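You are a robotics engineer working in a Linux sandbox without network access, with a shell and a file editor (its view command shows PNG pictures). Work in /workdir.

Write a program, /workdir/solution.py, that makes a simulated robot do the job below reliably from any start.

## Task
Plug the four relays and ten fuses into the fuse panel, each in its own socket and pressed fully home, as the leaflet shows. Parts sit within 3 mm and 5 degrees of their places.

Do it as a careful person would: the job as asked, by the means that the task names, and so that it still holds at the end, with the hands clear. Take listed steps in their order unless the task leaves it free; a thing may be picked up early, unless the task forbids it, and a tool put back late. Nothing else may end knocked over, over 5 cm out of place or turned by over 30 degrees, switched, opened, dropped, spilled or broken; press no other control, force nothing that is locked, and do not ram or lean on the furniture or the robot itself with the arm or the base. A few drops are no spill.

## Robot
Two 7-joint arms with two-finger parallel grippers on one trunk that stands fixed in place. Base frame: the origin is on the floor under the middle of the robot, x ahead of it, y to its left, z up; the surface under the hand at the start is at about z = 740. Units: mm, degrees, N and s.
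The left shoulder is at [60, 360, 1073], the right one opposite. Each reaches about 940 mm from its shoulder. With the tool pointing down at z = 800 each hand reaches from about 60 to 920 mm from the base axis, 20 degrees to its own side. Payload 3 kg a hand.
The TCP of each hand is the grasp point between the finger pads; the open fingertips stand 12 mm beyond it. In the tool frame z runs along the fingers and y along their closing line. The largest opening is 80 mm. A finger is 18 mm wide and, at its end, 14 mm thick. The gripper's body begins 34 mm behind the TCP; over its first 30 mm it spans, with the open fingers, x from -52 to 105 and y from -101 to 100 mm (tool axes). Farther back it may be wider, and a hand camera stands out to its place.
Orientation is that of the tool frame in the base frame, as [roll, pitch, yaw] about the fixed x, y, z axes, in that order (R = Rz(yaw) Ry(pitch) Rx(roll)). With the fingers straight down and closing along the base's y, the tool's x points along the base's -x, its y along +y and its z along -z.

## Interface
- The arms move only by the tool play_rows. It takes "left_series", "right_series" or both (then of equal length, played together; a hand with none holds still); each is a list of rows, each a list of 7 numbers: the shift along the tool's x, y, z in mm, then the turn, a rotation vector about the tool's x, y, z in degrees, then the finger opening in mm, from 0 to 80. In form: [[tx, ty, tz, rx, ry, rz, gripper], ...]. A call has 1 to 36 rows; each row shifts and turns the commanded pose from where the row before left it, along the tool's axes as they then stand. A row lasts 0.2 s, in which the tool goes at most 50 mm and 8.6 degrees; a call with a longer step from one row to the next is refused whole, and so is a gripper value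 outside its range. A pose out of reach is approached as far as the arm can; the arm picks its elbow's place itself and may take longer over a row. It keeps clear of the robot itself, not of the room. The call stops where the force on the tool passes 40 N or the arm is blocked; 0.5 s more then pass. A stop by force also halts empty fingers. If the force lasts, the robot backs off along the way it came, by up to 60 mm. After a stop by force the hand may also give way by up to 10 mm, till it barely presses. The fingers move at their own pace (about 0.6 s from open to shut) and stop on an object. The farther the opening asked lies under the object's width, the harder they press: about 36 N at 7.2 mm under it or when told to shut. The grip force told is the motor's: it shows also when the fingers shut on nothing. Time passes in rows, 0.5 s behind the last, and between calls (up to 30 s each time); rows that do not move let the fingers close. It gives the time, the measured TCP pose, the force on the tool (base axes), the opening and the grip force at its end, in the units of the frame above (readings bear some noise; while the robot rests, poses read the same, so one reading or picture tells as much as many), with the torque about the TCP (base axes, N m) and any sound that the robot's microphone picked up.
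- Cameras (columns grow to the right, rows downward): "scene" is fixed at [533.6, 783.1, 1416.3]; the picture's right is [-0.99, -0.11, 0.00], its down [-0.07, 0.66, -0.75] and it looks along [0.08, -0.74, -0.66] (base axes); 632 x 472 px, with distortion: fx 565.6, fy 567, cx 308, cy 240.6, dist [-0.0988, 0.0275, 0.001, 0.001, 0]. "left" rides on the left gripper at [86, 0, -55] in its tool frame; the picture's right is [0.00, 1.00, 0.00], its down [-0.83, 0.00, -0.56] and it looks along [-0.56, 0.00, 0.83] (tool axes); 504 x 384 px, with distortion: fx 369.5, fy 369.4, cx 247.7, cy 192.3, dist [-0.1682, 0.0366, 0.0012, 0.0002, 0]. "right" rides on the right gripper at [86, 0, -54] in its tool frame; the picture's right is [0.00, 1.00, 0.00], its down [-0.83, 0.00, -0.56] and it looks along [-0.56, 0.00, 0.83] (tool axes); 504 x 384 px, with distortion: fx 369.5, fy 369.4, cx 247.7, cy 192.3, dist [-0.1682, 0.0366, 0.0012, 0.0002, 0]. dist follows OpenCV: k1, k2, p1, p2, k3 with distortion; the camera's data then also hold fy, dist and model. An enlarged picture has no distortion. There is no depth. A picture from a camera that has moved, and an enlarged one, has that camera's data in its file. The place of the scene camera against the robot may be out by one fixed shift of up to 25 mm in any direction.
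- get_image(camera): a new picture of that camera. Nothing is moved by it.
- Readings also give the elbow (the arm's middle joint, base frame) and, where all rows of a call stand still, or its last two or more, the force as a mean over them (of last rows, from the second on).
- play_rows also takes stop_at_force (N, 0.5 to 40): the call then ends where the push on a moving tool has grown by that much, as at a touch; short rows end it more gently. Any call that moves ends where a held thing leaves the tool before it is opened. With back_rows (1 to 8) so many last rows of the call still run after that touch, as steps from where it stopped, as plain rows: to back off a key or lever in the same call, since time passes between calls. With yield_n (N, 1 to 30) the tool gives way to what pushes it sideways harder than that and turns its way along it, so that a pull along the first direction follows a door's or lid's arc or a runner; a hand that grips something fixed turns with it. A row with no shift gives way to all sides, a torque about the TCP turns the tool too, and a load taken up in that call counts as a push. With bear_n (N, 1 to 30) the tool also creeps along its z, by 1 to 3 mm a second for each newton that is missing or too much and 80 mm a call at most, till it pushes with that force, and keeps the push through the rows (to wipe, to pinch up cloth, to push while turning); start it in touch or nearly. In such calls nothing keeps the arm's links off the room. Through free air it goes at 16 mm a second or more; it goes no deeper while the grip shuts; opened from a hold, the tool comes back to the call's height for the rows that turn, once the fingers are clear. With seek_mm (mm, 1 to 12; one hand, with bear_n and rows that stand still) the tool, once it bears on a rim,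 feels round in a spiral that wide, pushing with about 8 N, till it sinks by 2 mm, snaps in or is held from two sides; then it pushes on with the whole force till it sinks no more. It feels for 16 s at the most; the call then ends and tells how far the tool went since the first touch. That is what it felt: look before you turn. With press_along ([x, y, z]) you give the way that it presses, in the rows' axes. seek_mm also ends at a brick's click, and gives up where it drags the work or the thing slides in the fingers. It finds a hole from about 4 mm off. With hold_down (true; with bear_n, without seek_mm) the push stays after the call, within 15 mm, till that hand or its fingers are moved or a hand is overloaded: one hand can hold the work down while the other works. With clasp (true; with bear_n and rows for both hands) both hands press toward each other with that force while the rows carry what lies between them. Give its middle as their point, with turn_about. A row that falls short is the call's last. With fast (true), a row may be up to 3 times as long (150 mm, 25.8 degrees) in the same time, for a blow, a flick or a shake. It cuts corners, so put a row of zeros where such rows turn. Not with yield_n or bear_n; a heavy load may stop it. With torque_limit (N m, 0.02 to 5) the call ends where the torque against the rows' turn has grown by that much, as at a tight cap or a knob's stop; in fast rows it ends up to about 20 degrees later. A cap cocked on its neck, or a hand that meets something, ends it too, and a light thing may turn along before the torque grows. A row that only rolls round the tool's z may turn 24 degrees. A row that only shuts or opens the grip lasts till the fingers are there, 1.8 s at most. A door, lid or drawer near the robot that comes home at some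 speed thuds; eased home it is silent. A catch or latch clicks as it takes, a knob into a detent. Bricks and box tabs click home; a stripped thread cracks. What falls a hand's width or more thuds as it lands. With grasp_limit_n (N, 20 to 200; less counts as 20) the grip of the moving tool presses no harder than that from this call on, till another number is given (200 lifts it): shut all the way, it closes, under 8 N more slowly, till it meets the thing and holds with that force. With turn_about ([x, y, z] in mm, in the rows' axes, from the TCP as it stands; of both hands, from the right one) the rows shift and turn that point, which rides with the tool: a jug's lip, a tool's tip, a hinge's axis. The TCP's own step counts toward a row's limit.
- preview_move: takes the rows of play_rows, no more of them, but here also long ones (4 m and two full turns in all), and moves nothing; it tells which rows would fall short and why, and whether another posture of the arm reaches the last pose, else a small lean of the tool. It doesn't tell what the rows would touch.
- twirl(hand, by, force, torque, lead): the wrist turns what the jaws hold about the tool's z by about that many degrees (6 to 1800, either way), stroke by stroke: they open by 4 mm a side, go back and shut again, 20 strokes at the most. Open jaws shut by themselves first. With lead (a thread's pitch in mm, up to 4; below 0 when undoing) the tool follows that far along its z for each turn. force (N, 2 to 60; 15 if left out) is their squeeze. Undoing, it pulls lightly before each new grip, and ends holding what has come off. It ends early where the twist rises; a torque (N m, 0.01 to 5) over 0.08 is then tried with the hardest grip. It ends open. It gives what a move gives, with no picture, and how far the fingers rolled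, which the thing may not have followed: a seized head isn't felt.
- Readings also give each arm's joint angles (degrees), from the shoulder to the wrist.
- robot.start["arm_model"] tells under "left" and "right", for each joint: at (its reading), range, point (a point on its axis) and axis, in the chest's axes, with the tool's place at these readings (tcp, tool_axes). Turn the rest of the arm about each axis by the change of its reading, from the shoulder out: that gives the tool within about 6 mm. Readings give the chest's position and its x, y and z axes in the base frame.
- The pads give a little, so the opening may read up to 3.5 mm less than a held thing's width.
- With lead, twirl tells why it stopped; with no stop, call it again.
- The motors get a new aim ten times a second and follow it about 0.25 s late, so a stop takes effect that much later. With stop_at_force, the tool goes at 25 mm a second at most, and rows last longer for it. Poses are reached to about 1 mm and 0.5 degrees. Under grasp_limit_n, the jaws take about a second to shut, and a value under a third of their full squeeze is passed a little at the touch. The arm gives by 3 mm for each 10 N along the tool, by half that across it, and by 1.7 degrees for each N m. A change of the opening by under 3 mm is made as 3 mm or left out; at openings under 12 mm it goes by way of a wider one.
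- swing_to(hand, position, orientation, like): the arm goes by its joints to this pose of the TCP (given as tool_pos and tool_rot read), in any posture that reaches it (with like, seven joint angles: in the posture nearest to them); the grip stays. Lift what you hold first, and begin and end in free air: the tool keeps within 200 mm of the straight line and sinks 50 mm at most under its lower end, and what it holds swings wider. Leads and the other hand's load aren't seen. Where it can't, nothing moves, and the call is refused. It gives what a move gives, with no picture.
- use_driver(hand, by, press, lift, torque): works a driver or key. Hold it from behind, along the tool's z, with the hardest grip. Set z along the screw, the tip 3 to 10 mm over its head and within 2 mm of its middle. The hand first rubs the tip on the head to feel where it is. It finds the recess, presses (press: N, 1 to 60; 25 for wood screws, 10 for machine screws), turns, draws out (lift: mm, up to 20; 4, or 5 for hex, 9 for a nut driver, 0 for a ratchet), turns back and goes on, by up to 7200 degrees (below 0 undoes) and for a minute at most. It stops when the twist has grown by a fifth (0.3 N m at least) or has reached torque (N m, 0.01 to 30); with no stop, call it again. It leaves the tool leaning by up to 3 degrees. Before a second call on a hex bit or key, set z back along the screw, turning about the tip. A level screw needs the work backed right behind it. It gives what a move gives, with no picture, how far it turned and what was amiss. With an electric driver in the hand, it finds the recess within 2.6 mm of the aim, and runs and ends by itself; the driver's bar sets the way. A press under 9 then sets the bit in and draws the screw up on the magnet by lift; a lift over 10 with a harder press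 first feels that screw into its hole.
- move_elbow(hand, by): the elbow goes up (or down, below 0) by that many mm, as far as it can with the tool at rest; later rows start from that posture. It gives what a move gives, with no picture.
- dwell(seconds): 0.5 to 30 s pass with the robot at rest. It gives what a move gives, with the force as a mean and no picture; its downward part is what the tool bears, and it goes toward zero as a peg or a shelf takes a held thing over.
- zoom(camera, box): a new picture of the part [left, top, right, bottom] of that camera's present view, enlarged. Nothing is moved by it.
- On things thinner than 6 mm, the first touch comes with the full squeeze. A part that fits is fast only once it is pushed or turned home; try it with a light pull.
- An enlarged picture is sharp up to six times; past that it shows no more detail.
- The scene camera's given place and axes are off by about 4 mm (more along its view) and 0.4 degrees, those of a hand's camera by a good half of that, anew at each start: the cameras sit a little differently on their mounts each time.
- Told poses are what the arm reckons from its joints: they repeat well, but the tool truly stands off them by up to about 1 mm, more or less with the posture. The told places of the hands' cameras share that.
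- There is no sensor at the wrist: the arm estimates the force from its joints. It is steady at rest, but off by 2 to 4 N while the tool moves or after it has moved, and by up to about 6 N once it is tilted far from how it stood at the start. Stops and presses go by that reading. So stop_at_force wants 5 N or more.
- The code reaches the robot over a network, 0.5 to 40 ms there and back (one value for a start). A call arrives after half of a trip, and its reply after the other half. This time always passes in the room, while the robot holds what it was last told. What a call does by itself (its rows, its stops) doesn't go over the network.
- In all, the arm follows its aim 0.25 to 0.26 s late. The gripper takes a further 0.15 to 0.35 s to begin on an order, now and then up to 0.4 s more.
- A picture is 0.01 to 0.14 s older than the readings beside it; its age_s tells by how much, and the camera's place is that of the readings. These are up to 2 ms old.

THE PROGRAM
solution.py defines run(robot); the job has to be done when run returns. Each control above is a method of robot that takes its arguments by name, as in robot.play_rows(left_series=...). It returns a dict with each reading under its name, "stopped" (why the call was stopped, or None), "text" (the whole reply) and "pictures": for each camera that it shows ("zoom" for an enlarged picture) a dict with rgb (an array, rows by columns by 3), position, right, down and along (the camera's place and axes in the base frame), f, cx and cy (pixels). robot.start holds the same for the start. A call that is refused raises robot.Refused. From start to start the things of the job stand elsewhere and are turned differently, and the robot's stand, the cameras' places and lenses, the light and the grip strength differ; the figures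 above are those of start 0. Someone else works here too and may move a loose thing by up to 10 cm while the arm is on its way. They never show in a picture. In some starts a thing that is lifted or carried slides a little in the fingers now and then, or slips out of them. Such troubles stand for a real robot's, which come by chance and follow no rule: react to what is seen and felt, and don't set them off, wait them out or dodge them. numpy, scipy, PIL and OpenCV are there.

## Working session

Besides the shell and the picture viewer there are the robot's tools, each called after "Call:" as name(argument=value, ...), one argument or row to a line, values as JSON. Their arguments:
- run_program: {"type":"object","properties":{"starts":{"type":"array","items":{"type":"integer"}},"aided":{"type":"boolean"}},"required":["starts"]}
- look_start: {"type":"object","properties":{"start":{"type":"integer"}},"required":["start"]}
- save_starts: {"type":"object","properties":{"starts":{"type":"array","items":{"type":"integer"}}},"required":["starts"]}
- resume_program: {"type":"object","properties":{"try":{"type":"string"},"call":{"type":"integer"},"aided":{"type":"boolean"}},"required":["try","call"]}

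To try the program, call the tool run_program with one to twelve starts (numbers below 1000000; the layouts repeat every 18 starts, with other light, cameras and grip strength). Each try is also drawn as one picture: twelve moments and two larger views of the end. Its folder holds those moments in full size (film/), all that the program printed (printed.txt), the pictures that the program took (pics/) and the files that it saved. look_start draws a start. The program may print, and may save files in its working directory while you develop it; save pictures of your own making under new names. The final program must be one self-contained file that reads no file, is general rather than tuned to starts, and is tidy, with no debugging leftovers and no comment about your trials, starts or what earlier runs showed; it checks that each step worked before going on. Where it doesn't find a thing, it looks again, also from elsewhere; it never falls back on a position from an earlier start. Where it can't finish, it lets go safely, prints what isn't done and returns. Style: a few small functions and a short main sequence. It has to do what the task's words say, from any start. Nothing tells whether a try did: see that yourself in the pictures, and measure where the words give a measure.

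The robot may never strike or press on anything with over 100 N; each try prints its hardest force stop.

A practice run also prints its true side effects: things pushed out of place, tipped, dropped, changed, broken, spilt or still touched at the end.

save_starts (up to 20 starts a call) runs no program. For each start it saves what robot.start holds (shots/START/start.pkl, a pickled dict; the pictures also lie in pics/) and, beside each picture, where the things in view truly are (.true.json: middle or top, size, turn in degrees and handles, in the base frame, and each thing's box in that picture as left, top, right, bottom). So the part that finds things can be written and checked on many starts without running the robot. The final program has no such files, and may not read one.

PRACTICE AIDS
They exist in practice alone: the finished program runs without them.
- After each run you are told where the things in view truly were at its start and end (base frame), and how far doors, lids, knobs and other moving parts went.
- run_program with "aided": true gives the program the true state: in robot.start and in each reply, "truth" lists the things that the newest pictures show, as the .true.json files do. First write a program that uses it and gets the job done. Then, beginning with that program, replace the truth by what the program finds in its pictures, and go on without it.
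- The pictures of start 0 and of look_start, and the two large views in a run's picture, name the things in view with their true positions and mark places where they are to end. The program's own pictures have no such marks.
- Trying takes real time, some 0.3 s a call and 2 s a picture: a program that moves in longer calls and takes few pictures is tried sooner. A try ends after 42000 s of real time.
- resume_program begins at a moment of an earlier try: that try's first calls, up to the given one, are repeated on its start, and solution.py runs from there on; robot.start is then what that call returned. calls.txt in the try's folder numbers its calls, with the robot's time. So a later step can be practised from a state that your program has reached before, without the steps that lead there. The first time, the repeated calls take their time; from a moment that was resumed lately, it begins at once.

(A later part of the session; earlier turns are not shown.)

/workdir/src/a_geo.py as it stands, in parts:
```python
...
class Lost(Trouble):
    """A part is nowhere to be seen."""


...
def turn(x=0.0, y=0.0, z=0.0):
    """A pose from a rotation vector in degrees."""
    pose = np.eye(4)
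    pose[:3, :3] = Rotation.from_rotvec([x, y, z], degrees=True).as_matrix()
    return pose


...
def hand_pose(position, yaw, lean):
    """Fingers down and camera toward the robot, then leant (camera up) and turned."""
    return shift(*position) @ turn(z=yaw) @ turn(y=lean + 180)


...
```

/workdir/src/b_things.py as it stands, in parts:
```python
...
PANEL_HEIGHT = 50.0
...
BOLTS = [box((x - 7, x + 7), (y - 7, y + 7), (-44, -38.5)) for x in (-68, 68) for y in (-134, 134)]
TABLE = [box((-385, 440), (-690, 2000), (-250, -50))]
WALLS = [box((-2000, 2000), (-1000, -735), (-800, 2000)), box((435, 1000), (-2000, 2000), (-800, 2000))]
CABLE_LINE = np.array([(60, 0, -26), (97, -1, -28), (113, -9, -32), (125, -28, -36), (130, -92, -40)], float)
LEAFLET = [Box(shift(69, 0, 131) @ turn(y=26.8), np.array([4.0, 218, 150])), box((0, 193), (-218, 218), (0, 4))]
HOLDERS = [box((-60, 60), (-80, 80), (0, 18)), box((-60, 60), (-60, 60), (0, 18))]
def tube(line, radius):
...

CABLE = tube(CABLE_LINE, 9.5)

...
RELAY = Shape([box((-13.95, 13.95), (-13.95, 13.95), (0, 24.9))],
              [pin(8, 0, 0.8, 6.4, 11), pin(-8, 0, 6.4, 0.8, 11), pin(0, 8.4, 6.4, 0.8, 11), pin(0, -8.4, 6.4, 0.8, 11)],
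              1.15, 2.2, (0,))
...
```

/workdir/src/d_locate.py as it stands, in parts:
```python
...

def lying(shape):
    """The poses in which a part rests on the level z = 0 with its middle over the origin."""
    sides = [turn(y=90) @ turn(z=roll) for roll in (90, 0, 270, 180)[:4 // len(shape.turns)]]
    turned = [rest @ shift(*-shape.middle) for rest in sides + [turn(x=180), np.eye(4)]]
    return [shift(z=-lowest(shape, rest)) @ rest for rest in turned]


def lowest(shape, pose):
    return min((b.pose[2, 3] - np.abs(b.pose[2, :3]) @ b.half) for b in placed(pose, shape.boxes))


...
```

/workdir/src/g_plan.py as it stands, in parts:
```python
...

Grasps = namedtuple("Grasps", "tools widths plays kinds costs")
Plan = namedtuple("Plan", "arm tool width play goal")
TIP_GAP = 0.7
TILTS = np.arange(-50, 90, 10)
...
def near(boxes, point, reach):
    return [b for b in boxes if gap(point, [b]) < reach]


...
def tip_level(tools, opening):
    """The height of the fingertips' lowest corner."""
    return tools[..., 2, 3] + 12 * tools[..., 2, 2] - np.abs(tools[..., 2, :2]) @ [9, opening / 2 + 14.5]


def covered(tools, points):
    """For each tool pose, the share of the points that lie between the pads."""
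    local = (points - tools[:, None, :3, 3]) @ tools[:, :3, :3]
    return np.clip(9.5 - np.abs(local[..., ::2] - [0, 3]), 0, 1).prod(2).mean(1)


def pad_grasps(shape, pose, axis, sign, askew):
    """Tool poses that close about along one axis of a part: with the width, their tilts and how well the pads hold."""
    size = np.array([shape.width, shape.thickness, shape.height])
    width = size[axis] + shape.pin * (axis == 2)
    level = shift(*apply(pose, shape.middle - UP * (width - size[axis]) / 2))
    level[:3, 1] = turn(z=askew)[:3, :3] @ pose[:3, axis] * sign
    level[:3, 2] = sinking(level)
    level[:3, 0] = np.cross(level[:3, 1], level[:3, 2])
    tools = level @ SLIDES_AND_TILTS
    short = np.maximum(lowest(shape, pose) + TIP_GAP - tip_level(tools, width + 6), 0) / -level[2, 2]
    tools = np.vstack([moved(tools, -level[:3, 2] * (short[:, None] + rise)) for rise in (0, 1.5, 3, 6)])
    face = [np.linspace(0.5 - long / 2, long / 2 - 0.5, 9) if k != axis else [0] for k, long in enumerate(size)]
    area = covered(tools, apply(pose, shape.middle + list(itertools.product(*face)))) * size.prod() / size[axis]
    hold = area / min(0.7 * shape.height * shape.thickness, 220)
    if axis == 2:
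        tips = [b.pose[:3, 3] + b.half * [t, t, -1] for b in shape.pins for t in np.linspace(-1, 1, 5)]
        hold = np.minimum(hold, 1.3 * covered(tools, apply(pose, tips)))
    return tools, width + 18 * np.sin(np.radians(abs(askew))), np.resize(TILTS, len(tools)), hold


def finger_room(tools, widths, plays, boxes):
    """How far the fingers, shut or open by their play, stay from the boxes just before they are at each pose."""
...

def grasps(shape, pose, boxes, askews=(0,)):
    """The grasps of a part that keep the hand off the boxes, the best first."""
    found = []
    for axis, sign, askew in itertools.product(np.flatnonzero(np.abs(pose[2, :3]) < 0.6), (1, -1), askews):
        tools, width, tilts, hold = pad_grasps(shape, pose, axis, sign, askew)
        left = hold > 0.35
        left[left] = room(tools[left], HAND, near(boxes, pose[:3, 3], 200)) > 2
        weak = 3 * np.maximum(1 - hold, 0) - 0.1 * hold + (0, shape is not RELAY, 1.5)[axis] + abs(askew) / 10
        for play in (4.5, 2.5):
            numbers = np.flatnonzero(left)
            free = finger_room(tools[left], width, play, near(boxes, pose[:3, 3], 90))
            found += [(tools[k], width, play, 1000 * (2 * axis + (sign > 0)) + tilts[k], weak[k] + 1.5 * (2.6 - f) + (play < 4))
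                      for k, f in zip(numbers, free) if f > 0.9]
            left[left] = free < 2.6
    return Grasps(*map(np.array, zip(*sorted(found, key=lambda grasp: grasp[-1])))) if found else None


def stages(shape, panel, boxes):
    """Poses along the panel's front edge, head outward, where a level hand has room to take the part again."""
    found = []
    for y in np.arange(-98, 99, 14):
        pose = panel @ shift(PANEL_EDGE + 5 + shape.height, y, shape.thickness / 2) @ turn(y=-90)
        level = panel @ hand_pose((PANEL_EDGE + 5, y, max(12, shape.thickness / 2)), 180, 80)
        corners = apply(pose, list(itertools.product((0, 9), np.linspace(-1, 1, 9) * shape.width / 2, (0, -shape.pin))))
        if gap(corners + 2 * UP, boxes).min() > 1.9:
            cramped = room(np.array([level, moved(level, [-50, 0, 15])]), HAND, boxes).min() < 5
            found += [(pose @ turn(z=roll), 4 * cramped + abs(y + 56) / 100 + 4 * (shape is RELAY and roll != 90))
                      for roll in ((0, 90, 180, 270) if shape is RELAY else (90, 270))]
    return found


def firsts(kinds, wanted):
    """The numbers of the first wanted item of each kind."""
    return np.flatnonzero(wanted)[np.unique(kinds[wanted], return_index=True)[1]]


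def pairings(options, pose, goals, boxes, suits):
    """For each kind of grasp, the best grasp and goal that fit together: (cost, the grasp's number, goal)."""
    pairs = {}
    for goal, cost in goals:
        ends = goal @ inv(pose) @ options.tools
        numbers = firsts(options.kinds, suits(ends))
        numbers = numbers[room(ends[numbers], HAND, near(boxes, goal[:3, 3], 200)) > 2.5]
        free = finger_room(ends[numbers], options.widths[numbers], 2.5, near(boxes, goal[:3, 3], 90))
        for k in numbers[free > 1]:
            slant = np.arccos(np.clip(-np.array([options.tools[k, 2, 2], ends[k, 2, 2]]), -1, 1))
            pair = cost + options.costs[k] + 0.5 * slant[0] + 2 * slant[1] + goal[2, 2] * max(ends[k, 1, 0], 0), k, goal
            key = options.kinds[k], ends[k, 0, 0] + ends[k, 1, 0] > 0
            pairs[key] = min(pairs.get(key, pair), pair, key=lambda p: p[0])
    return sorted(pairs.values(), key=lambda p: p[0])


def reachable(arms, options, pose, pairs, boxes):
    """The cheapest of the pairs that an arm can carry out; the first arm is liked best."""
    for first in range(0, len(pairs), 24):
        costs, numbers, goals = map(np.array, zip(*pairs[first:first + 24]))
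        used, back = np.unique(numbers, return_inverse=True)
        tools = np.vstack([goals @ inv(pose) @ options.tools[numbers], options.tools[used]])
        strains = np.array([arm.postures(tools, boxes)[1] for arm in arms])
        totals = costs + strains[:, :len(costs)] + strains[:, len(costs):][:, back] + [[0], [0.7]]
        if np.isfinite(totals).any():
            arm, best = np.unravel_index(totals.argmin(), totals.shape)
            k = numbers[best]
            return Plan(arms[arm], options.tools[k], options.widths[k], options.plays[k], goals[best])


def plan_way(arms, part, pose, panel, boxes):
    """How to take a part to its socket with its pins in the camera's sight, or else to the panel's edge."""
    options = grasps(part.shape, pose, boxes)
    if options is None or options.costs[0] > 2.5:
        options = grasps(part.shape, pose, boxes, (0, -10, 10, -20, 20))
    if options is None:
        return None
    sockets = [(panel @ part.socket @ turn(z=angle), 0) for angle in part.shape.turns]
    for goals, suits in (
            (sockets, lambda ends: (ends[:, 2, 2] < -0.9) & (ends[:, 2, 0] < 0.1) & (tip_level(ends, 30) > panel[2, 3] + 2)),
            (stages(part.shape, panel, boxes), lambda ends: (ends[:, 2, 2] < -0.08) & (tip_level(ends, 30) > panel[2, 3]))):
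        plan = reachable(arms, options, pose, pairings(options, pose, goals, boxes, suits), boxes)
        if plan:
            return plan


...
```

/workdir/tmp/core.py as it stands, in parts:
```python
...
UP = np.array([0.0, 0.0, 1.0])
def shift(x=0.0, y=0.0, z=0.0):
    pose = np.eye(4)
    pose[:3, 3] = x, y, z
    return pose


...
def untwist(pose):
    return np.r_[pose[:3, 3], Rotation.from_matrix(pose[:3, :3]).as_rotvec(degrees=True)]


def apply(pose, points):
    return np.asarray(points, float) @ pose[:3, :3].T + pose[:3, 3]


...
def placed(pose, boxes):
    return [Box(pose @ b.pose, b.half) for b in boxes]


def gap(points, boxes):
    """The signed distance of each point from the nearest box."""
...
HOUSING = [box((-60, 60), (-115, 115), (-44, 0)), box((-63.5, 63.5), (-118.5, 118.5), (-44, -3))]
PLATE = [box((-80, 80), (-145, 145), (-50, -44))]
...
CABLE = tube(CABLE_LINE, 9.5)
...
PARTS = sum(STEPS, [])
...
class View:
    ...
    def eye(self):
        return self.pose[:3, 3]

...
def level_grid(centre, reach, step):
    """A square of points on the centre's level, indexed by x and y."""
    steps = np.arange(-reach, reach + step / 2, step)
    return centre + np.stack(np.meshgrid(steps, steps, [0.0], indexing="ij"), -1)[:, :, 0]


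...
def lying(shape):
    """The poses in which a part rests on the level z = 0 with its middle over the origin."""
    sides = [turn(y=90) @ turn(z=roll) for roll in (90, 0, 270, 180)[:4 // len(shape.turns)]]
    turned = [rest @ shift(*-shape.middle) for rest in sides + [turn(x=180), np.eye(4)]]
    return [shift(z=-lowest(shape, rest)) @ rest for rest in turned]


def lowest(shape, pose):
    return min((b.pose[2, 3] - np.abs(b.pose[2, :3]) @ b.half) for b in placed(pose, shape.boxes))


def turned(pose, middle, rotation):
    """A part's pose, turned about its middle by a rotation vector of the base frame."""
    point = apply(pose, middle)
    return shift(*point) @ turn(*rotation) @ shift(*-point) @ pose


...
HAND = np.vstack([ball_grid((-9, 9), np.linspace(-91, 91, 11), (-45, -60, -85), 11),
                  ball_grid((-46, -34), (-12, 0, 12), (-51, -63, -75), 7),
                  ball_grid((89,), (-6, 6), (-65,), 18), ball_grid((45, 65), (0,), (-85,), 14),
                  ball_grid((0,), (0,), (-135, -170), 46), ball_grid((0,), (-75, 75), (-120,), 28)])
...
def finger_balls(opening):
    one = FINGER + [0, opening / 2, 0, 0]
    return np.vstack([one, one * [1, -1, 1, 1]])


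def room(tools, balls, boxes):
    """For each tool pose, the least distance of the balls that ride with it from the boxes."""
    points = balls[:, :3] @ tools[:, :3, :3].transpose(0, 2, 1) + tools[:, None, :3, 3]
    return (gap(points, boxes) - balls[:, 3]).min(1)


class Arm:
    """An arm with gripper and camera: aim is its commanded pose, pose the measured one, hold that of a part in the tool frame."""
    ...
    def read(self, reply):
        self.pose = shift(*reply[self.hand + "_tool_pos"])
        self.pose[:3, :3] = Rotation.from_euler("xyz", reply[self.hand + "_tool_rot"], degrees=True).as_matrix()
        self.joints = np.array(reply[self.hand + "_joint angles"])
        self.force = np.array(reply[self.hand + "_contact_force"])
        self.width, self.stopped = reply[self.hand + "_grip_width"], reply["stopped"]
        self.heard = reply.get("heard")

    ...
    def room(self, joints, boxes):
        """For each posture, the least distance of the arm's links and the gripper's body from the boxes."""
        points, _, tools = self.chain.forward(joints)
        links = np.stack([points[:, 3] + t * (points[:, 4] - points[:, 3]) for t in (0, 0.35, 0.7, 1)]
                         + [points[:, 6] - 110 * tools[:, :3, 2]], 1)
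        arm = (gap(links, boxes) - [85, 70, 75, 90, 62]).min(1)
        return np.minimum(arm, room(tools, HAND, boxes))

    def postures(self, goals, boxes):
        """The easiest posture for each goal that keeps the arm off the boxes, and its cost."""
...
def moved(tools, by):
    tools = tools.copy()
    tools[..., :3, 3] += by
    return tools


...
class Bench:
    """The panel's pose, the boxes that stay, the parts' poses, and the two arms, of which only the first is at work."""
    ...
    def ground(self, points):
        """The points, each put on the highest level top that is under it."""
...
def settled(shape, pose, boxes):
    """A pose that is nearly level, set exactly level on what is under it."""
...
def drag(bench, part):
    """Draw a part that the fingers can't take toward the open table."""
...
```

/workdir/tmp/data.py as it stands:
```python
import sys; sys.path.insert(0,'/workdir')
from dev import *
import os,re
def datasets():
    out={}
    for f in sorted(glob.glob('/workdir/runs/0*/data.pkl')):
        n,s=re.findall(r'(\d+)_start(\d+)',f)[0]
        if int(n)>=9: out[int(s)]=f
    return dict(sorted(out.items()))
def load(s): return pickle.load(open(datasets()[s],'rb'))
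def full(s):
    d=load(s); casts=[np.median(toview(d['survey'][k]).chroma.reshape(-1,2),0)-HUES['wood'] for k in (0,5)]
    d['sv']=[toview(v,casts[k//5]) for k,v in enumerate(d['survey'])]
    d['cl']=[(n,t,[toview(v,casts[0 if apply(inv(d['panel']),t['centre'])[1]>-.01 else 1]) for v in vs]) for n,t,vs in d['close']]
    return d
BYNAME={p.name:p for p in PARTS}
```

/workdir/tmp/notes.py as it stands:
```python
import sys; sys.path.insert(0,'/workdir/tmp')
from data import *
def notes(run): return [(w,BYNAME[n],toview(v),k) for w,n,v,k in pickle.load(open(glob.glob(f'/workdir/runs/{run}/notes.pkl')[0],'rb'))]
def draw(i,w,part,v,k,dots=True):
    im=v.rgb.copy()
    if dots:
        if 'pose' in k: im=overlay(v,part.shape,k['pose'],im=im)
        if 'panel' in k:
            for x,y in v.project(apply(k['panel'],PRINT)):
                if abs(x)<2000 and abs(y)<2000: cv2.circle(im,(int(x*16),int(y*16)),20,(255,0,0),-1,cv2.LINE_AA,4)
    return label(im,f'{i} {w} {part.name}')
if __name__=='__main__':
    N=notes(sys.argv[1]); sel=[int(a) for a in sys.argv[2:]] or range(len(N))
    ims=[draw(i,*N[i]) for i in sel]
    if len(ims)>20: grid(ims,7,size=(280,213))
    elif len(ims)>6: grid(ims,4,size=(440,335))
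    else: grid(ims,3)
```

View /workdir/tmp/v.png

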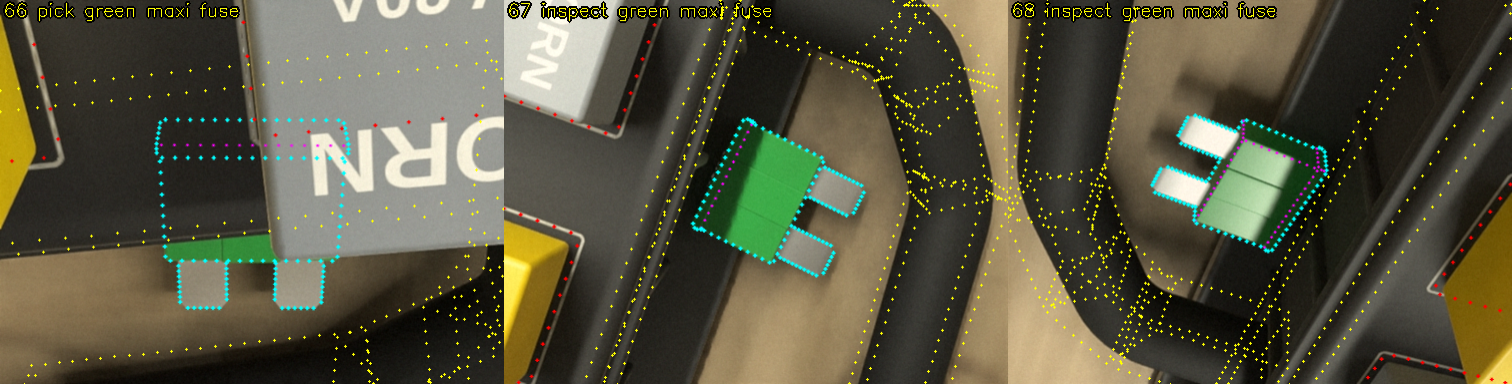

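```bash
cd /workdir && export OMP_NUM_THREADS=1; python - <<'E'
import sys; sys.path.insert(0,'/workdir/tmp')
from notes import *
N=pickle.load(open('runs/022_start118/notes.pkl','rb'))
for i in (66,79):
    w,n,v,kw=N[i]; panel=kw['panel']; tool=moved(v['tool']@shift(z=45),-12*UP); print(untwist(inv(panel)@tool), 'opening',2*(np.abs((inv(v['tool'])@v['fingers'][0][0])[1,3])-7.25))
    op=2*(np.abs((inv(v['tool'])@v['fingers'][0][0])[1,3])-7.25)
    obs={'housing':HOUSING,'cable':CABLE,'plate':PLATE,'relays':sum((placed(p.socket,p.shape.boxes) for p in PARTS[:6]),[])}
    for name,balls in (('hand',HAND),('finger',finger_balls(op))):
        for o,b in obs.items():
            g=gap(apply(tool,balls[:,:3]),placed(panel,b))-balls[:,3]; print(' ',name,o,round(g.min(),1),balls[g.argmin()])
E
ls runs/022_start118/film | head -20
```

```text
[  90.52  -45.74  -27.8    -9.76 -179.64   -0.33] opening 34.49999999999998
  hand housing 10.9 [  9.  -72.8 -45.   11. ]
  hand cable 24.2 [  9.   36.4 -45.   11. ]
  hand plate 49.9 [  9. -91. -45.  11.]
  hand relays 3.3 [ 89.   6. -65.  18.]
  finger housing 11.5 [  5.   -37.25 -20.     6.5 ]
  finger cable -0.3 [ -5.    30.25 -11.     5.  ]
  finger plate 4.5 [  5.   -29.65  10.     2.  ]
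  finger relays 27.1 [  5.   -37.25 -30.     6.5 ]
[  89.66 -100.62  -31.71   10.55  179.69    0.16] opening 37.99999999999997
  hand housing 11.2 [  9.  -18.2 -45.   11. ]
  hand cable 20.6 [  9.  91. -45.  11.]
  hand plate 46.2 [  9.  -36.4 -45.   11. ]
  hand relays 1.9 [ 89.   6. -65.  18.]
  finger housing 14.9 [  7. -21.   9.   2.]
  finger cable 16.4 [-7.  31.4  9.   2. ]
  finger plate 0.5 [  5.  -31.4  10.    2. ]
  finger relays 34.9 [  5.   39.  -30.    6.5]
00_0s.png
01_37s.png
02_92s.png
03_177s.png
04_287s.png
05_400s.png
06_495s.png
07_682s.png
08_955s.png
09_1174s.png
10_1374s.png
11_1561s.png
```

```bash
cd /workdir && cp -r src tmp/src_022 && python - <<'E'
def sub(f,*pairs):
    s=open(f).read()
    for a,b in pairs:
        if isinstance(a,tuple):
            i=s.index(a[0]); j=s.index(a[1],i) if a[1] else len(s); s=s[:i]+b+s[j:]
        else:
            assert a in s,(f,a); s=s.replace(a,b)
    open(f,'w').write(s)
open('tmp/sub.py','w').write('''def sub(f,*pairs):
    s=open(f).read()
    for a,b in pairs:
        if isinstance(a,tuple):
            i=s.index(a[0]); j=s.index(a[1],i) if a[1] else len(s); s=s[:i]+b+s[j:]
        else:
            assert a in s,(f,a); s=s.replace(a,b)
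    open(f,'w').write(s)
''')
sub('src/g_plan.py',
('"tools widths plays kinds costs"','"tools holds widths plays kinds costs"'),
('"arm tool width play goal"','"arm tool hold width play goal"'),
(('def covered(','def pad_grasps('),'''def covered(tools, points, margin):
    """For each tool pose, the share of the points that lie between the pads, by a margin."""
    local = (points - tools[:, None, :3, 3]) @ tools[:, :3, :3]
    return np.clip(9.5 - margin - np.abs(local[..., ::2] - [0, 3]), 0, 1).prod(2).mean(1)


'''),
("list(itertools.product(*face))))","list(itertools.product(*face))), 0)"),
("covered(tools, apply(pose, tips))","covered(tools, apply(pose, tips), 1)"),
("    return tools, width + 18 * np.sin(np.radians(abs(askew))), np.resize(TILTS, len(tools)), hold","    return tools, width, np.resize(TILTS, len(tools)), firm"),
("    hold = area / min(","    firm = area / min("),("hold = np.minimum(hold, 1.3","firm = np.minimum(firm, 1.3"),
(('def grasps(','def stages('),'''def grasps(shape, pose, boxes, askews, shunned=()):
    """The grasps of a part that keep the hand off the boxes, the best first. A part that lies askew turns as the fingers shut."""
    found = []
    for axis, sign, askew in itertools.product(np.flatnonzero(np.abs(pose[2, :3]) < 0.6), (1, -1), askews):
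        tools, width, tilts, firm = pad_grasps(shape, pose, axis, sign, askew)
        holds = inv(tools) @ turned(pose, shape.middle, askew * UP)
        left = firm > 0.35
        for tool in shunned:
            left &= norm((tools - tool)[:, :3] * [1, 1, 1, 0.02], axis=(1, 2)) > 0.4
        left[left] = room(tools[left], HAND, near(boxes, pose[:3, 3], 200)) > 2
        weak = 3 * np.maximum(1 - firm, 0) - 0.1 * firm + (0, shape is not RELAY, 1.5)[axis] + abs(askew) / 10
        for slack in (4.5, 2.5):
            numbers, play = np.flatnonzero(left), slack + 9 * np.sin(np.radians(abs(askew)))
            free = finger_room(tools[left], width, play, near(boxes, pose[:3, 3], 90))
            found += [(tools[k], holds[k], width, play, 1000 * (2 * axis + (sign > 0)) + tilts[k], weak[k] + 1.5 * (2.6 - f) + (slack < 4))
                      for k, f in zip(numbers, free) if f > 0.9]
            left[left] = free < 2.6
    return Grasps(*map(np.array, zip(*sorted(found, key=lambda grasp: grasp[-1])))) if found else None


'''),
('def firsts(','''def open_spot(panel, boxes):
    """The point of the table in front of the panel that is farthest from everything."""
    spots = apply(panel, level_grid(np.array([-190, 0, -PANEL_HEIGHT]), 120, 10)[8:-8].reshape(-1, 3))
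    return spots[np.minimum(gap(spots, [b for b in boxes if b.half.max() < 200]), 90 - norm(spots - spots.mean(0), axis=1) / 20).argmax()]


def firsts('''),
('def pairings(options, pose, goals','def pairings(options, goals'),
('ends = goal @ inv(pose) @ options.tools','ends = goal @ inv(options.holds)'),
('def reachable(arms, options, pose, pairs','def reachable(arms, options, pairs'),
('goals @ inv(pose) @ options.tools[numbers]','goals @ inv(options.holds[numbers])'),
('options.tools[k], options.widths[k]','options.tools[k], options.holds[k], options.widths[k]'),
(('def plan_way(',None),'''def plan_way(arms, part, pose, panel, boxes, shunned):
    """How to take a part to its socket with its pins in the camera's sight, or else to the panel's edge, or else into the open."""
    options = grasps(part.shape, pose, boxes, (0,), shunned)
    if options is None or options.costs[0] > 2.5:
        options = grasps(part.shape, pose, boxes, (0, -10, 10, -20, 20), shunned)
    if options is None:
        return None
    top, spot = panel[2, 3], open_spot(panel, boxes)
    sockets = [(panel @ part.socket @ turn(z=angle), 0) for angle in part.shape.turns]
    rests = [(shift(*spot) @ turn(z=yaw) @ rest, 4 * abs(rest[2, 2]) + 4 * abs(rest[2, 0]) * (part.shape is not RELAY))
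             for rest in lying(part.shape)[:-1] for yaw in range(0, 360, 45)]
    for goals, suits in (
            (sockets, lambda ends: (ends[:, 2, 2] < -0.9) & (ends[:, 2, 0] < 0.1) & (tip_level(ends, 30) > top + 2)),
            (stages(part.shape, panel, boxes), lambda ends: (ends[:, 2, 2] < -0.08) & (tip_level(ends, 30) > top)),
            (rests, lambda ends: (ends[:, 2, 2] < -0.3) & (tip_level(ends, 30) > spot[2] - 1))):
        plan = reachable(arms, options, pairings(options, goals, boxes, suits), boxes)
        if plan:
            return plan


def pressers(shape, pose):
    """Poses of the tool with shut fingertips on top of a part, and how little each is liked."""
    middle, top = apply(pose, shape.middle), apply(pose, shape.edges[:, :3])[:, 2].max()
    choices = [(yaw, lean, x, y) for yaw in range(0, 360, 15) for y in (0, -9, 9)
               for lean, x in ((0, 0), (0, -6), (0, 6), (10, -8), (20, -8), (40, -8), (-10, 8), (-20, 8))]
    tools = [hand_pose((*middle[:2], top), yaw, lean) @ shift(-x, -y, -12) for yaw, lean, x, y in choices]
    return np.array(tools), np.abs(choices) @ [0, 1 / 40, 1 / 20, 1 / 10]


def plan_drag(arms, shape, pose, boxes, shunned):
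    """An arm, its pose with shut fingertips on a part, and the way along which it can draw the part to where it has room."""
    middle, points, balls = apply(pose, shape.middle), apply(pose, shape.edges[::5, :3]), np.vstack([HAND, finger_balls(0)])
    standing = [b for b in near(boxes, middle, 250) if b.pose[2, 3] + np.abs(b.pose[2, :3]) @ b.half > points[:, 2].min() + 2]
    tools, dislike = pressers(shape, pose)
    fine = room(tools, balls, standing) > 1.5
    tools, dislike = tools[fine], dislike[fine]
    strains = np.array([arm.postures(tools, boxes)[1] for arm in arms]) + dislike if fine.any() else np.full((2, 0), np.inf)
    ways = np.array([turn(z=angle)[:3, 0] * far for angle in range(0, 360, 15) for far in (30, 60)])
    scrape = gap(points + np.linspace(0.1, 1, 10)[:, None, None, None] * ways[:, None], standing).min((0, 2))
    costs = (np.maximum(min(gap(points, standing).min(), 2) - scrape, 0) - np.minimum(gap(middle + ways, standing), 60) / 20
             + sum(3.0 * (norm((middle + ways - tool[:3, 3])[:, :2], axis=1) < 25) for tool in shunned))
    drags = []
    for cost, way in sorted(zip(costs, ways), key=lambda pair: pair[0]):
        free = np.min([room(moved(tools, way * t), balls, standing) for t in (0, 0.3, 0.6, 1)], 0)
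        totals = strains + np.where(free > 1.5, 3 / np.maximum(free, 1), np.inf)
        if np.isfinite(totals).any():
            arm, best = np.unravel_index(totals.argmin(), totals.shape)
            after = grasps(shape, moved(pose, way), boxes, (0,))
            drags.append((cost + totals.min() / 2 + min(after.costs[0] if after else 6, 6), arms[arm], tools[best], way))
        if len(drags) == 10:
            break
    if not drags:
        raise Lost("no hand gets at it")
    return min(drags, key=lambda drag: drag[0])[1:]
'''))
sub('src/a_geo.py',('"""A part is nowhere to be seen."""','"""A part is nowhere to be seen, or no hand gets at it."""'))
sub('src/b_things.py',('CABLE = tube(CABLE_LINE, 9.5)','CABLE = tube(CABLE_LINE[:2], 10.5) + tube(CABLE_LINE[1:], 9.5)'))
E
cat > tmp/t11.py <<'E'
import sys; sys.path.insert(0,'/workdir/tmp')
from data import *
from multiprocessing import Pool
R=pickle.load(open('/workdir/tmp/poses.pkl','rb')); T=pickle.load(open('/workdir/tmp/truths.pkl','rb'))
def fixed(s):
    panel,tr=T[s]; b=placed(panel,HOUSING+PLATE+BOLTS+TABLE+WALLS+CABLE)
    t=tr['leaflet']; b+=placed(shift(*t['centre'])@turn(z=t['yaw']+90)@shift(-96.5,0,-133),LEAFLET)
    for n,h in zip(('fuse holder','relay holder'),HOLDERS): t=tr[n]; b+=placed(shift(*t['centre'])@turn(z=t['yaw']+90)@shift(z=-9),[h])
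    return b
def scene(s):
    class Rb: start=pickle.load(open(f'/workdir/shots/{s}/start.pkl','rb'))
    arms=[Arm(Rb,'right'),Arm(Rb,'left')]; panel=T[s][0]; fx=fixed(s)
    P={n:settled(BYNAME[n].shape,p,fx) for ss,n,p in R if ss==s}
    return arms,panel,fx,P
def play(arms,part,pose,panel,fx,boxes):
    t0=time.time(); txt=f'{part.name} {apply(inv(panel),apply(pose,part.shape.middle)).round()} up{pose[2,:3].round(1)}'; n=0; odd=False; sh=[]; ok=False
    bench=Bench.__new__(Bench); bench.panel,bench.fixed=panel,fx
    try:
        for n in range(7):
            pl=plan_way(arms,part,pose,panel,boxes,sh)
            if pl is None:
                a,tool,way=plan_drag(arms,part.shape,pose,boxes,sh); sh.append(tool); pose=moved(pose,way); txt+=f' | drag {a.hand[0]} {way[:2].round()} lean {np.degrees(np.arccos(-tool[2,2])):.0f}'; odd=True
                ax=np.abs(pose[2,:3]).argmax(); pose=turned(pose,part.shape.middle,np.degrees(np.cross(pose[:3,ax]*np.sign(pose[2,ax]),UP)))
                pose=shift(z=bench.ground(apply(pose,part.shape.middle))[2]-lowest(part.shape,pose))@pose
                continue
            if pl.arm is not arms[0]: arms.reverse()
            e=pl.goal@inv(pl.hold)
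            txt+=f' | {pl.arm.hand[0]} w{pl.width:.0f} p{pl.play:.1f} lean {np.degrees(np.arccos(-pl.tool[2,2])):.0f}>{np.degrees(np.arccos(-e[2,2])):.0f}'
            odd|=abs(pl.width-part.shape.width)>.1 or pl.play!=4.5
            pose=pl.goal
            if pl.goal[2,2]>.9: odd|=e[1,0]>-.9; ok=True; break
            txt+=f' y{apply(inv(panel),pl.goal[:3,3])[1]:.0f}' if pl.goal[2,3]>panel[2,3] else ' open'
        odd|=n!=1
    except Trouble as e: txt+=' '+str(e); odd=True
    return odd,ok,txt+f' t {time.time()-t0:.1f}'
def job(s):
    arms,panel,fx,P=scene(s); out=[]
    for part in PARTS:
        if part.name not in P: out.append(f'{s} {part.name} missing'); continue
        boxes=fx+sum((placed(p,BYNAME[n].shape.boxes) for n,p in P.items() if n!=part.name),[])
        odd,ok,txt=play(arms,part,P[part.name],panel,fx,boxes)
        if odd: out.append(f'{s} '+'FAIL '*(not ok)+txt)
        P[part.name]=panel@part.socket
    return out
if __name__=='__main__':
    for o in Pool(2).imap(job,[int(a) for a in sys.argv[1:]] or range(18)): print('\n'.join(o),flush=True)
E
export OMP_NUM_THREADS=1 OPENBLAS_NUM_THREADS=1; time python tmp/t11.py 11 4 10 7
```

```text
11 orange maxi fuse [  52. -165.  -45.] up[ 0.  1. -0.] | r w34 p4.5 lean 10>10 y-56 | r w29 p4.5 lean 80>10 t 2.6
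11 FAIL green maxi fuse [ 92.  26. -42.] up[ 0.1  1.  -0.2] no hand gets at it t 9.3
11 FAIL green blade fuse [ 88. -78. -45.] up[ 0.   1.  -0.3] no hand gets at it t 17.4
11 blue blade fuse [ 125. -141.  -47.] up[-0.  1. -0.] | drag r [ -8. -29.] lean 20 | drag r [ -0. -30.] lean 20 | r w19 p4.5 lean 20>20 y-56 | r w19 p4.5 lean 80>10 t 27.1
11 purple blade fuse [  80. -242.  -47.] up[ 0.  1. -0.] | r w19 p7.6 lean 0>0 y-56 | r w19 p4.5 lean 80>10 t 3.3
4 black relay [-51. 156. -34.] up[0.  1.  0.1] | r w28 p4.5 lean 20>16 y-56 | l w28 p4.5 lean 80>10 t 6.0
4 green relay [ 88.  50. -36.] up[ 1. -0. -0.] | l w28 p4.5 lean 10>10 y-56 | l w28 p4.5 lean 80>10 t 4.9
4 red maxi fuse [ 135. -209.  -46.] up[ 0.  1. -0.] | r w34 p4.5 lean 10>10 y-56 | r w29 p4.5 lean 80>10 t 2.5
4 brown blade fuse [ 116. -157.  -47.] up[-0.  1. -0.] | r w19 p4.5 lean 0>0 y-70 | r w19 p4.5 lean 80>10 t 1.7
4 blue blade fuse [ 77. -81. -41.] up[ 0.  1. -0.] | drag r [ 30. -52.] lean 0 | r w19 p4.5 lean 0>0 y-84 | r w19 p4.5 lean 80>10 t 9.1
4 purple blade fuse [-124.  -10.  -47.] up[ 0.  1. -0.] | l w19 p4.5 lean 0>0 y-98 | r w19 p4.5 lean 80>10 t 1.9
10 green maxi fuse [ 79. -45. -40.] up[ 0.  1. -0.] | drag r [  8. -29.] lean 0 | drag r [ 16. -58.] lean 0 | r w29 p4.5 lean 0>0 y-56 | r w29 p4.5 lean 80>10 t 35.6
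10 FAIL blue blade fuse [-88. -39. -42.] up[-0.4  0.  -0.9] | r w5 p4.5 lean 10>11 open | r w19 p4.5 lean 0>0 open | r w19 p4.5 lean 0>0 open | r w19 p4.5 lean 0>0 open | r w19 p4.5 lean 0>0 open | r w19 p4.5 lean 0>0 open | r w19 p4.5 lean 0>0 open t 25.1
7 blue maxi fuse [ 154. -248.  -45.] up[-0.  1. -0.] | r w34 p4.5 lean 10>10 y-56 | r w29 p4.5 lean 80>10 t 2.7
7 yellow blade fuse [110. -88. -40.] up[-1. -0.  0.] | r w5 p6.1 lean 10>10 open | r w19 p4.5 lean 20>70 y-70 | r w19 p4.5 lean 80>10 t 20.1
7 green blade fuse [ 92. -50. -47.] up[ 0.  1. -0.] | l w19 p2.5 lean 0>0 y-70 | r w19 p4.5 lean 80>10 t 3.3
real	2m51.412s
user	5m23.576s
sys	0m4.634s
```

```bash
cd /workdir && export OMP_NUM_THREADS=1 OPENBLAS_NUM_THREADS=1; cat > tmp/t33.py <<'E'
from t11 import *
for s,name,plugged in ((11,'green maxi fuse',1),(11,'green blade fuse',1),(11,'green maxi fuse',0),(11,'green blade fuse',0)):
    arms,panel,fx,P=scene(s); part=BYNAME[name]
    for p in PARTS[:PARTS.index(part)*plugged]: P[p.name]=panel@p.socket
    boxes=fx+sum((placed(p,BYNAME[n].shape.boxes) for n,p in P.items() if n!=part.name),[])
    pose=P[name]; tools,dis=pressers(part.shape,pose); balls=np.vstack([HAND,finger_balls(0)]); pts=apply(pose,part.shape.edges[:,:3])
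    st=[b for b in near(boxes,pose[:3,3],250) if b.pose[2,3]+np.abs(b.pose[2,:3])@b.half>pts[:,2].min()+2]
    r=room(tools,balls,st); k=np.argsort(-r)[:3]; print(name,plugged,untwist(inv(panel)@fx[-3].pose),(r>1.5).sum(),r[k])
    if (r>1.5).any():
        t=tools[r>1.5]; print('  ik',[np.isfinite(a.postures(t,boxes)[1]).sum() for a in arms],[np.isfinite(a.postures(t,[])[1]).sum() for a in arms],t[:,:3,0].round(1)[:6].tolist())
    if not plugged: print(play(arms,part,pose,panel,fx,boxes))
arms,panel,fx,P=scene(10); part=BYNAME['blue blade fuse']
for p in PARTS[:PARTS.index(part)]: P[p.name]=panel@p.socket
boxes=fx+sum((placed(p,BYNAME[n].shape.boxes) for n,p in P.items() if n!=part.name),[])
pl=plan_way(arms,part,P[part.name],panel,boxes,[]); print(inv(panel)@pl.goal,len(stages(part.shape,panel,boxes)))
E
cd tmp; time python t33.py
```

```text
green maxi fuse 1 [273.69  12.38 -48.61  -0.02   0.    -0.84] 25 [8.64 8.45 8.22]
  ik [np.int64(0), np.int64(2)] [np.int64(0), np.int64(2)] [[-0.8, 0.0, 0.6], [-1.0, 0.0, -0.0], [-1.0, 0.0, -0.0], [-1.0, 0.0, -0.0], [-1.0, 0.0, 0.2], [-0.9, 0.0, 0.3]]
green blade fuse 1 [273.69  12.38 -48.61  -0.02   0.    -0.84] 56 [5.38 5.38 5.37]
  ik [np.int64(0), np.int64(0)] [np.int64(0), np.int64(0)] [[-1.0, 0.0, -0.0], [-1.0, 0.0, -0.0], [-1.0, 0.0, 0.2], [-0.9, 0.0, 0.3], [-0.8, 0.0, 0.6], [-1.0, 0.0, -0.2]]
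green maxi fuse 0 [273.69  12.38 -48.61  -0.02   0.    -0.84] 168 [9.12 9.12 9.05]
  ik [np.int64(0), np.int64(21)] [np.int64(0), np.int64(21)] [[-0.8, 0.0, 0.6], [-1.0, 0.0, -0.0], [-1.0, 0.0, -0.0], [-1.0, 0.0, -0.0], [-1.0, 0.0, 0.2], [-0.9, 0.0, 0.3]]
(True, False, 'green maxi fuse [ 92.  26. -42.] up[ 0.1  1.  -0.2] | drag l [21. 21.] lean 10 no hand gets at it t 50.6')
green blade fuse 0 [273.69  12.38 -48.61  -0.02   0.    -0.84] 228 [7.16 7.16 7.16]
  ik [np.int64(0), np.int64(0)] [np.int64(0), np.int64(0)] [[-1.0, 0.0, -0.0], [-1.0, 0.0, -0.0], [-1.0, 0.0, -0.0], [-1.0, 0.0, 0.2], [-0.9, 0.0, 0.3], [-0.8, 0.0, 0.6]]
(True, False, 'green blade fuse [ 88. -78. -45.] up[ 0.   1.  -0.3] no hand gets at it t 46.0')
[[  -0.71    0.7    -0.   -190.  ]
 [   0.7     0.71    0.     -0.  ]
 [   0.     -0.     -1.    -37.6 ]
 [   0.      0.      0.      1.  ]] 14
real	1m57.478s
user	1m53.640s
sys	0m2.214s
```

```bash
cd /workdir && export OMP_NUM_THREADS=1 OPENBLAS_NUM_THREADS=1; python - <<'E'
import sys; sys.path.insert(0,'tmp')
from sub import sub
sub('src/d_locate.py',(('def lying(','def lowest('),'''def lying(shape, tilt=0):
    """The poses of a part on the level z = 0 with its middle over the origin: on its sides (tilted so far), its head, its pins."""
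    sides = [turn(y=90 + tilt) @ turn(z=roll) for roll in (90, 0, 270, 180)[:4 // len(shape.turns)]]
    rests = [rest @ shift(*-shape.middle) for rest in sides + [turn(x=180), np.eye(4)]]
    return [shift(z=-lowest(shape, rest)) @ rest for rest in rests]


'''))
sub('src/g_plan.py',
(("    rests = [(shift(*spot)","    for goals, suits in ("),'''    rests = lying(part.shape)[:-1] + lying(part.shape, 30)[:-2] + lying(part.shape, -30)[:-2]
    rests = [(shift(*spot) @ turn(z=yaw) @ rest, 8 * rest[2, 2] ** 2 + 4 * abs(rest[2, 0])) for rest in rests for yaw in range(0, 360, 60)]
'''),
(('def pressers(',None),'''def pressers(shape, pose):
    """Poses of the tool with the lowest spot of its shut fingertips on top of a part, and how little each is liked."""
    top = np.r_[apply(pose, shape.middle)[:2], apply(pose, shape.edges[:, :3])[:, 2].max()]
    leans = [turn(*turn(z=way)[:3, 0] * angle) for way in range(0, 360, 45) for angle in (10, 20, 35)]
    tools, dislike = [], []
    for level in (hand_pose((0, 0, 0), yaw, 0) for yaw in range(0, 360, 15)):
        spots = [(level, np.array([x, y])) for x in (0, -6, 6) for y in (0, -9, 9)]
        spots += [(tool, np.clip(-15 * tool[2, :2], -1, 1) * [8, 13]) for tool in leans @ level]
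        tools += [shift(*top) @ tool @ shift(*-spot, -12) for tool, spot in spots]
        dislike += [3 * norm(tool[2, :2]) + norm(spot) / 15 for tool, spot in spots]
    return np.array(tools), np.array(dislike)


def plan_drag(arms, shape, pose, boxes, shunned):
    """An arm, its pose with shut fingertips on a part, and the way along which it can draw the part to where it has room."""
    middle, points, balls = apply(pose, shape.middle), apply(pose, shape.edges[::5, :3]), np.vstack([HAND, finger_balls(0)])
    standing = [b for b in near(boxes, middle, 200) if b.pose[2, 3] + np.abs(b.pose[2, :3]) @ b.half > points[:, 2].min() + 2]
    tools, dislike = pressers(shape, pose)
    arm = min(arms, key=lambda arm: norm(middle - arm.chain.points[1]))
    dislike += np.maximum(norm(tools[:, :3, 3] - 220 * tools[:, :3, 2] - arm.chain.points[1], axis=1) - 780, 0) / 8
    numbers = [k for k in np.argsort(dislike + 100 * (room(tools, balls, standing) < 1.5))[:150]]
    tools, dislike = tools[numbers], dislike[numbers] + arm.postures(tools[numbers], boxes)[1] / 2
    tools, dislike = tools[np.isfinite(dislike)], dislike[np.isfinite(dislike)]
    ways = np.array([turn(z=angle)[:3, 0] * far for angle in range(0, 360, 15) for far in (40, 80)])
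    scrape = gap(points + np.linspace(0.1, 1, 10)[:, None, None, None] * ways[:, None], standing).min((0, 2))
    costs = (np.maximum(min(gap(points, standing).min(), 2) - scrape, 0) - np.minimum(gap(middle + ways, standing), 60) / 20
             + np.maximum(norm(middle + ways - arm.chain.points[1], axis=1) - 800, 0) / 10
             + sum(3.0 * (norm((middle + ways - tool[:3, 3])[:, :2], axis=1) < 25) for tool in shunned))
    drags = []
    for cost, way in sorted(zip(costs, ways), key=lambda pair: pair[0]):
        free = np.min([room(moved(tools, way * t), balls, standing) for t in np.linspace(0, 1, 5)], 0)
        totals = dislike + np.where(free > 1.5, 3 / np.maximum(free, 1), np.inf)
        if np.isfinite(totals).any() and len(drags) < 6:
            after = grasps(shape, moved(pose, way), boxes, (0,))
            drags.append((cost + totals.min() + min(after.costs[0] if after else 4, 4), tools[totals.argmin()], way))
    if not drags:
        raise Lost("no hand gets at it")
    return arm, *min(drags, key=lambda drag: drag[0])[1:]
'''))
E
cat > tmp/t34.py <<'E'
from t11 import *
def one(a):
    s,name=a; arms,panel,fx,P=scene(s); part=BYNAME[name]
    for p in PARTS[:PARTS.index(part)]: P[p.name]=panel@p.socket
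    boxes=fx+sum((placed(p,BYNAME[n].shape.boxes) for n,p in P.items() if n!=part.name),[])
    return s,*play(arms,part,P[name],panel,fx,boxes)[1:]
if __name__=='__main__':
  for o in Pool(2).imap(one,[(11,'green maxi fuse'),(11,'green blade fuse'),(10,'blue blade fuse'),(11,'blue blade fuse'),(4,'blue blade fuse'),(10,'green maxi fuse'),(1,'black relay'),(7,'yellow blade fuse')]): print(*o,flush=True)
E
cd tmp; time python t34.py
```

```text
11 False green maxi fuse [ 92.  26. -42.] up[ 0.1  1.  -0.2] no hand gets at it t 6.4
11 False green blade fuse [ 88. -78. -45.] up[ 0.   1.  -0.3] no hand gets at it t 4.9
10 True blue blade fuse [-88. -39. -42.] up[-0.4  0.  -0.9] | r w5 p4.5 lean 1>39 open | r w5 p4.5 lean 10>20 open | r w19 p4.5 lean 20>70 y-84 | r w19 p4.5 lean 80>10 t 10.0
11 True blue blade fuse [ 125. -141.  -47.] up[-0.  1. -0.] | drag r [-28. -28.] lean 20 | r w19 p4.5 lean 10>10 y-56 | r w19 p4.5 lean 80>10 t 13.4
4 True blue blade fuse [ 77. -81. -41.] up[ 0.  1. -0.] | drag r [ 21. -77.] lean 0 | r w19 p4.5 lean 0>0 y-84 | r w19 p4.5 lean 80>10 t 14.2
10 True green maxi fuse [ 79. -45. -40.] up[ 0.  1. -0.] | drag r [ -0. -40.] lean 0 | r w29 p4.5 lean 0>0 y-56 | r w29 p4.5 lean 80>10 t 17.0
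1 True black relay [230. 289. -36.] up[ 0. -1. -0.] | drag l [-80.   0.] lean 35 | l w28 p4.5 lean 0>0 y-56 | r w28 p4.5 lean 80>10 t 12.7
7 True yellow blade fuse [110. -88. -40.] up[-1. -0.  0.] | r w5 p6.1 lean 10>10 open | r w19 p4.5 lean 20>70 y-70 | r w19 p4.5 lean 80>10 t 19.3
real	0m57.397s
user	1m36.789s
sys	0m0.731s
```

```bash
cd /workdir/tmp && export OMP_NUM_THREADS=1 OPENBLAS_NUM_THREADS=1; cat > t33.py <<'E'
from t11 import *
for s,name,plugged in ((11,'green maxi fuse',1),(11,'green blade fuse',1),(11,'green blade fuse',0)):
    arms,panel,fx,P=scene(s); part=BYNAME[name]
    for p in PARTS[:PARTS.index(part)*plugged]: P[p.name]=panel@p.socket
    boxes=fx+sum((placed(p,BYNAME[n].shape.boxes) for n,p in P.items() if n!=part.name),[])
    pose=P[name]; tools,dis=pressers(part.shape,pose); balls=np.vstack([HAND,finger_balls(0)]); pts=apply(pose,part.shape.edges[:,:3])
    st=[b for b in near(boxes,pose[:3,3],250) if b.pose[2,3]+np.abs(b.pose[2,:3])@b.half>pts[:,2].min()+2]
    arm=min(arms,key=lambda arm:norm(pose[:3,3]-arm.chain.points[1]))
    r=room(tools,balls,st); far=norm(tools[:,:3,3]-220*tools[:,:3,2]-arm.chain.points[1],axis=1); ok=r>1.5
    print(name,arm.hand,ok.sum(),np.sort(far[ok])[:10]); k=np.flatnonzero(ok)[np.argsort(far[ok])[:6]]
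    print(arm.postures(tools[k],[])[1],arm.postures(tools[k],boxes)[1],r[k]); print(tools[k,:3,0].round(1).tolist(),tools[k,:3,2].round(2).tolist())
    k=np.flatnonzero((far>770)&(far<850))[::15]; c=arm.postures(tools[k],[])[1]; print('reachable far',np.sort(far[k][np.isfinite(c)])[-4:],'not',np.sort(far[k][~np.isfinite(c)])[:4])
print(arm.chain.low,arm.chain.high,np.round(norm(np.diff(np.vstack([arm.chain.points,arm.chain.tool[:3,3]]),axis=0),axis=1)),arm.chain.points[1])
E
python t33.py
```

```text
green maxi fuse left 32 [813.   814.95 816.54 818.61 820.9  821.44 824.23 826.55 831.69 833.02]
[inf inf inf inf inf inf] [inf inf inf inf inf inf] [7.87 1.68 5.18 5.92 1.68 1.61]
[[-1.0, 0.0, -0.0], [-1.0, 0.3, -0.0], [-1.0, -0.3, -0.0], [-1.0, 0.0, -0.0], [-1.0, 0.3, -0.0], [-1.0, -0.3, -0.0]] [[0.0, 0.0, -1.0], [0.0, -0.0, -1.0], [0.0, 0.0, -1.0], [0.0, 0.0, -1.0], [0.0, -0.0, -1.0], [0.0, 0.0, -1.0]]
reachable far [797.24 798.11 799.23 801.72] not [789.09 811.29 811.86 813.  ]
green blade fuse right 52 [800.14 800.83 804.5  806.93 811.21 812.9  817.42 820.   823.93 824.33]
[inf inf inf inf inf inf] [inf inf inf inf inf inf] [3.42 3.71 4.48 2.49 4.24 3.51]
[[-1.0, 0.0, -0.0], [-0.9, -0.4, -0.3], [-1.0, -0.2, -0.1], [-1.0, -0.0, -0.2], [-1.0, 0.0, -0.1], [-1.0, 0.0, -0.0]] [[0.0, 0.57, -0.82], [0.0, 0.57, -0.82], [0.0, 0.57, -0.82], [0.17, -0.0, -0.98], [0.12, 0.12, -0.98], [0.0, 0.34, -0.94]]
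reachable far [773.88 778.49 779.79] not [800.02 800.46 800.83 802.57]
green blade fuse right 200 [775.72 800.14 800.14 800.83 804.5  805.84 805.84 806.93 806.93 808.57]
[1.82  inf  inf  inf  inf  inf] [inf inf inf inf inf inf] [1.98 1.92 1.92 5.02 4.48 1.82]
[[1.0, -0.0, 0.2], [-1.0, 0.0, -0.0], [1.0, -0.0, -0.0], [-0.9, -0.4, -0.3], [-1.0, -0.2, -0.1], [-0.9, -0.5, -0.2]] [[0.24, 0.24, -0.94], [0.0, 0.57, -0.82], [-0.0, 0.57, -0.82], [0.0, 0.57, -0.82], [0.0, 0.57, -0.82], [0.12, 0.12, -0.98]]
reachable far [773.88 778.49 779.79] not [800.02 800.46 800.83 802.57]
[-164.  -99. -164.    6. -164.  -33. -209.] [164.  99. 164. 174. 164. 179. 119.] [  0. 316.  83. 393.   0. 139. 100.] [  60.  -360.2 1073. ]
```

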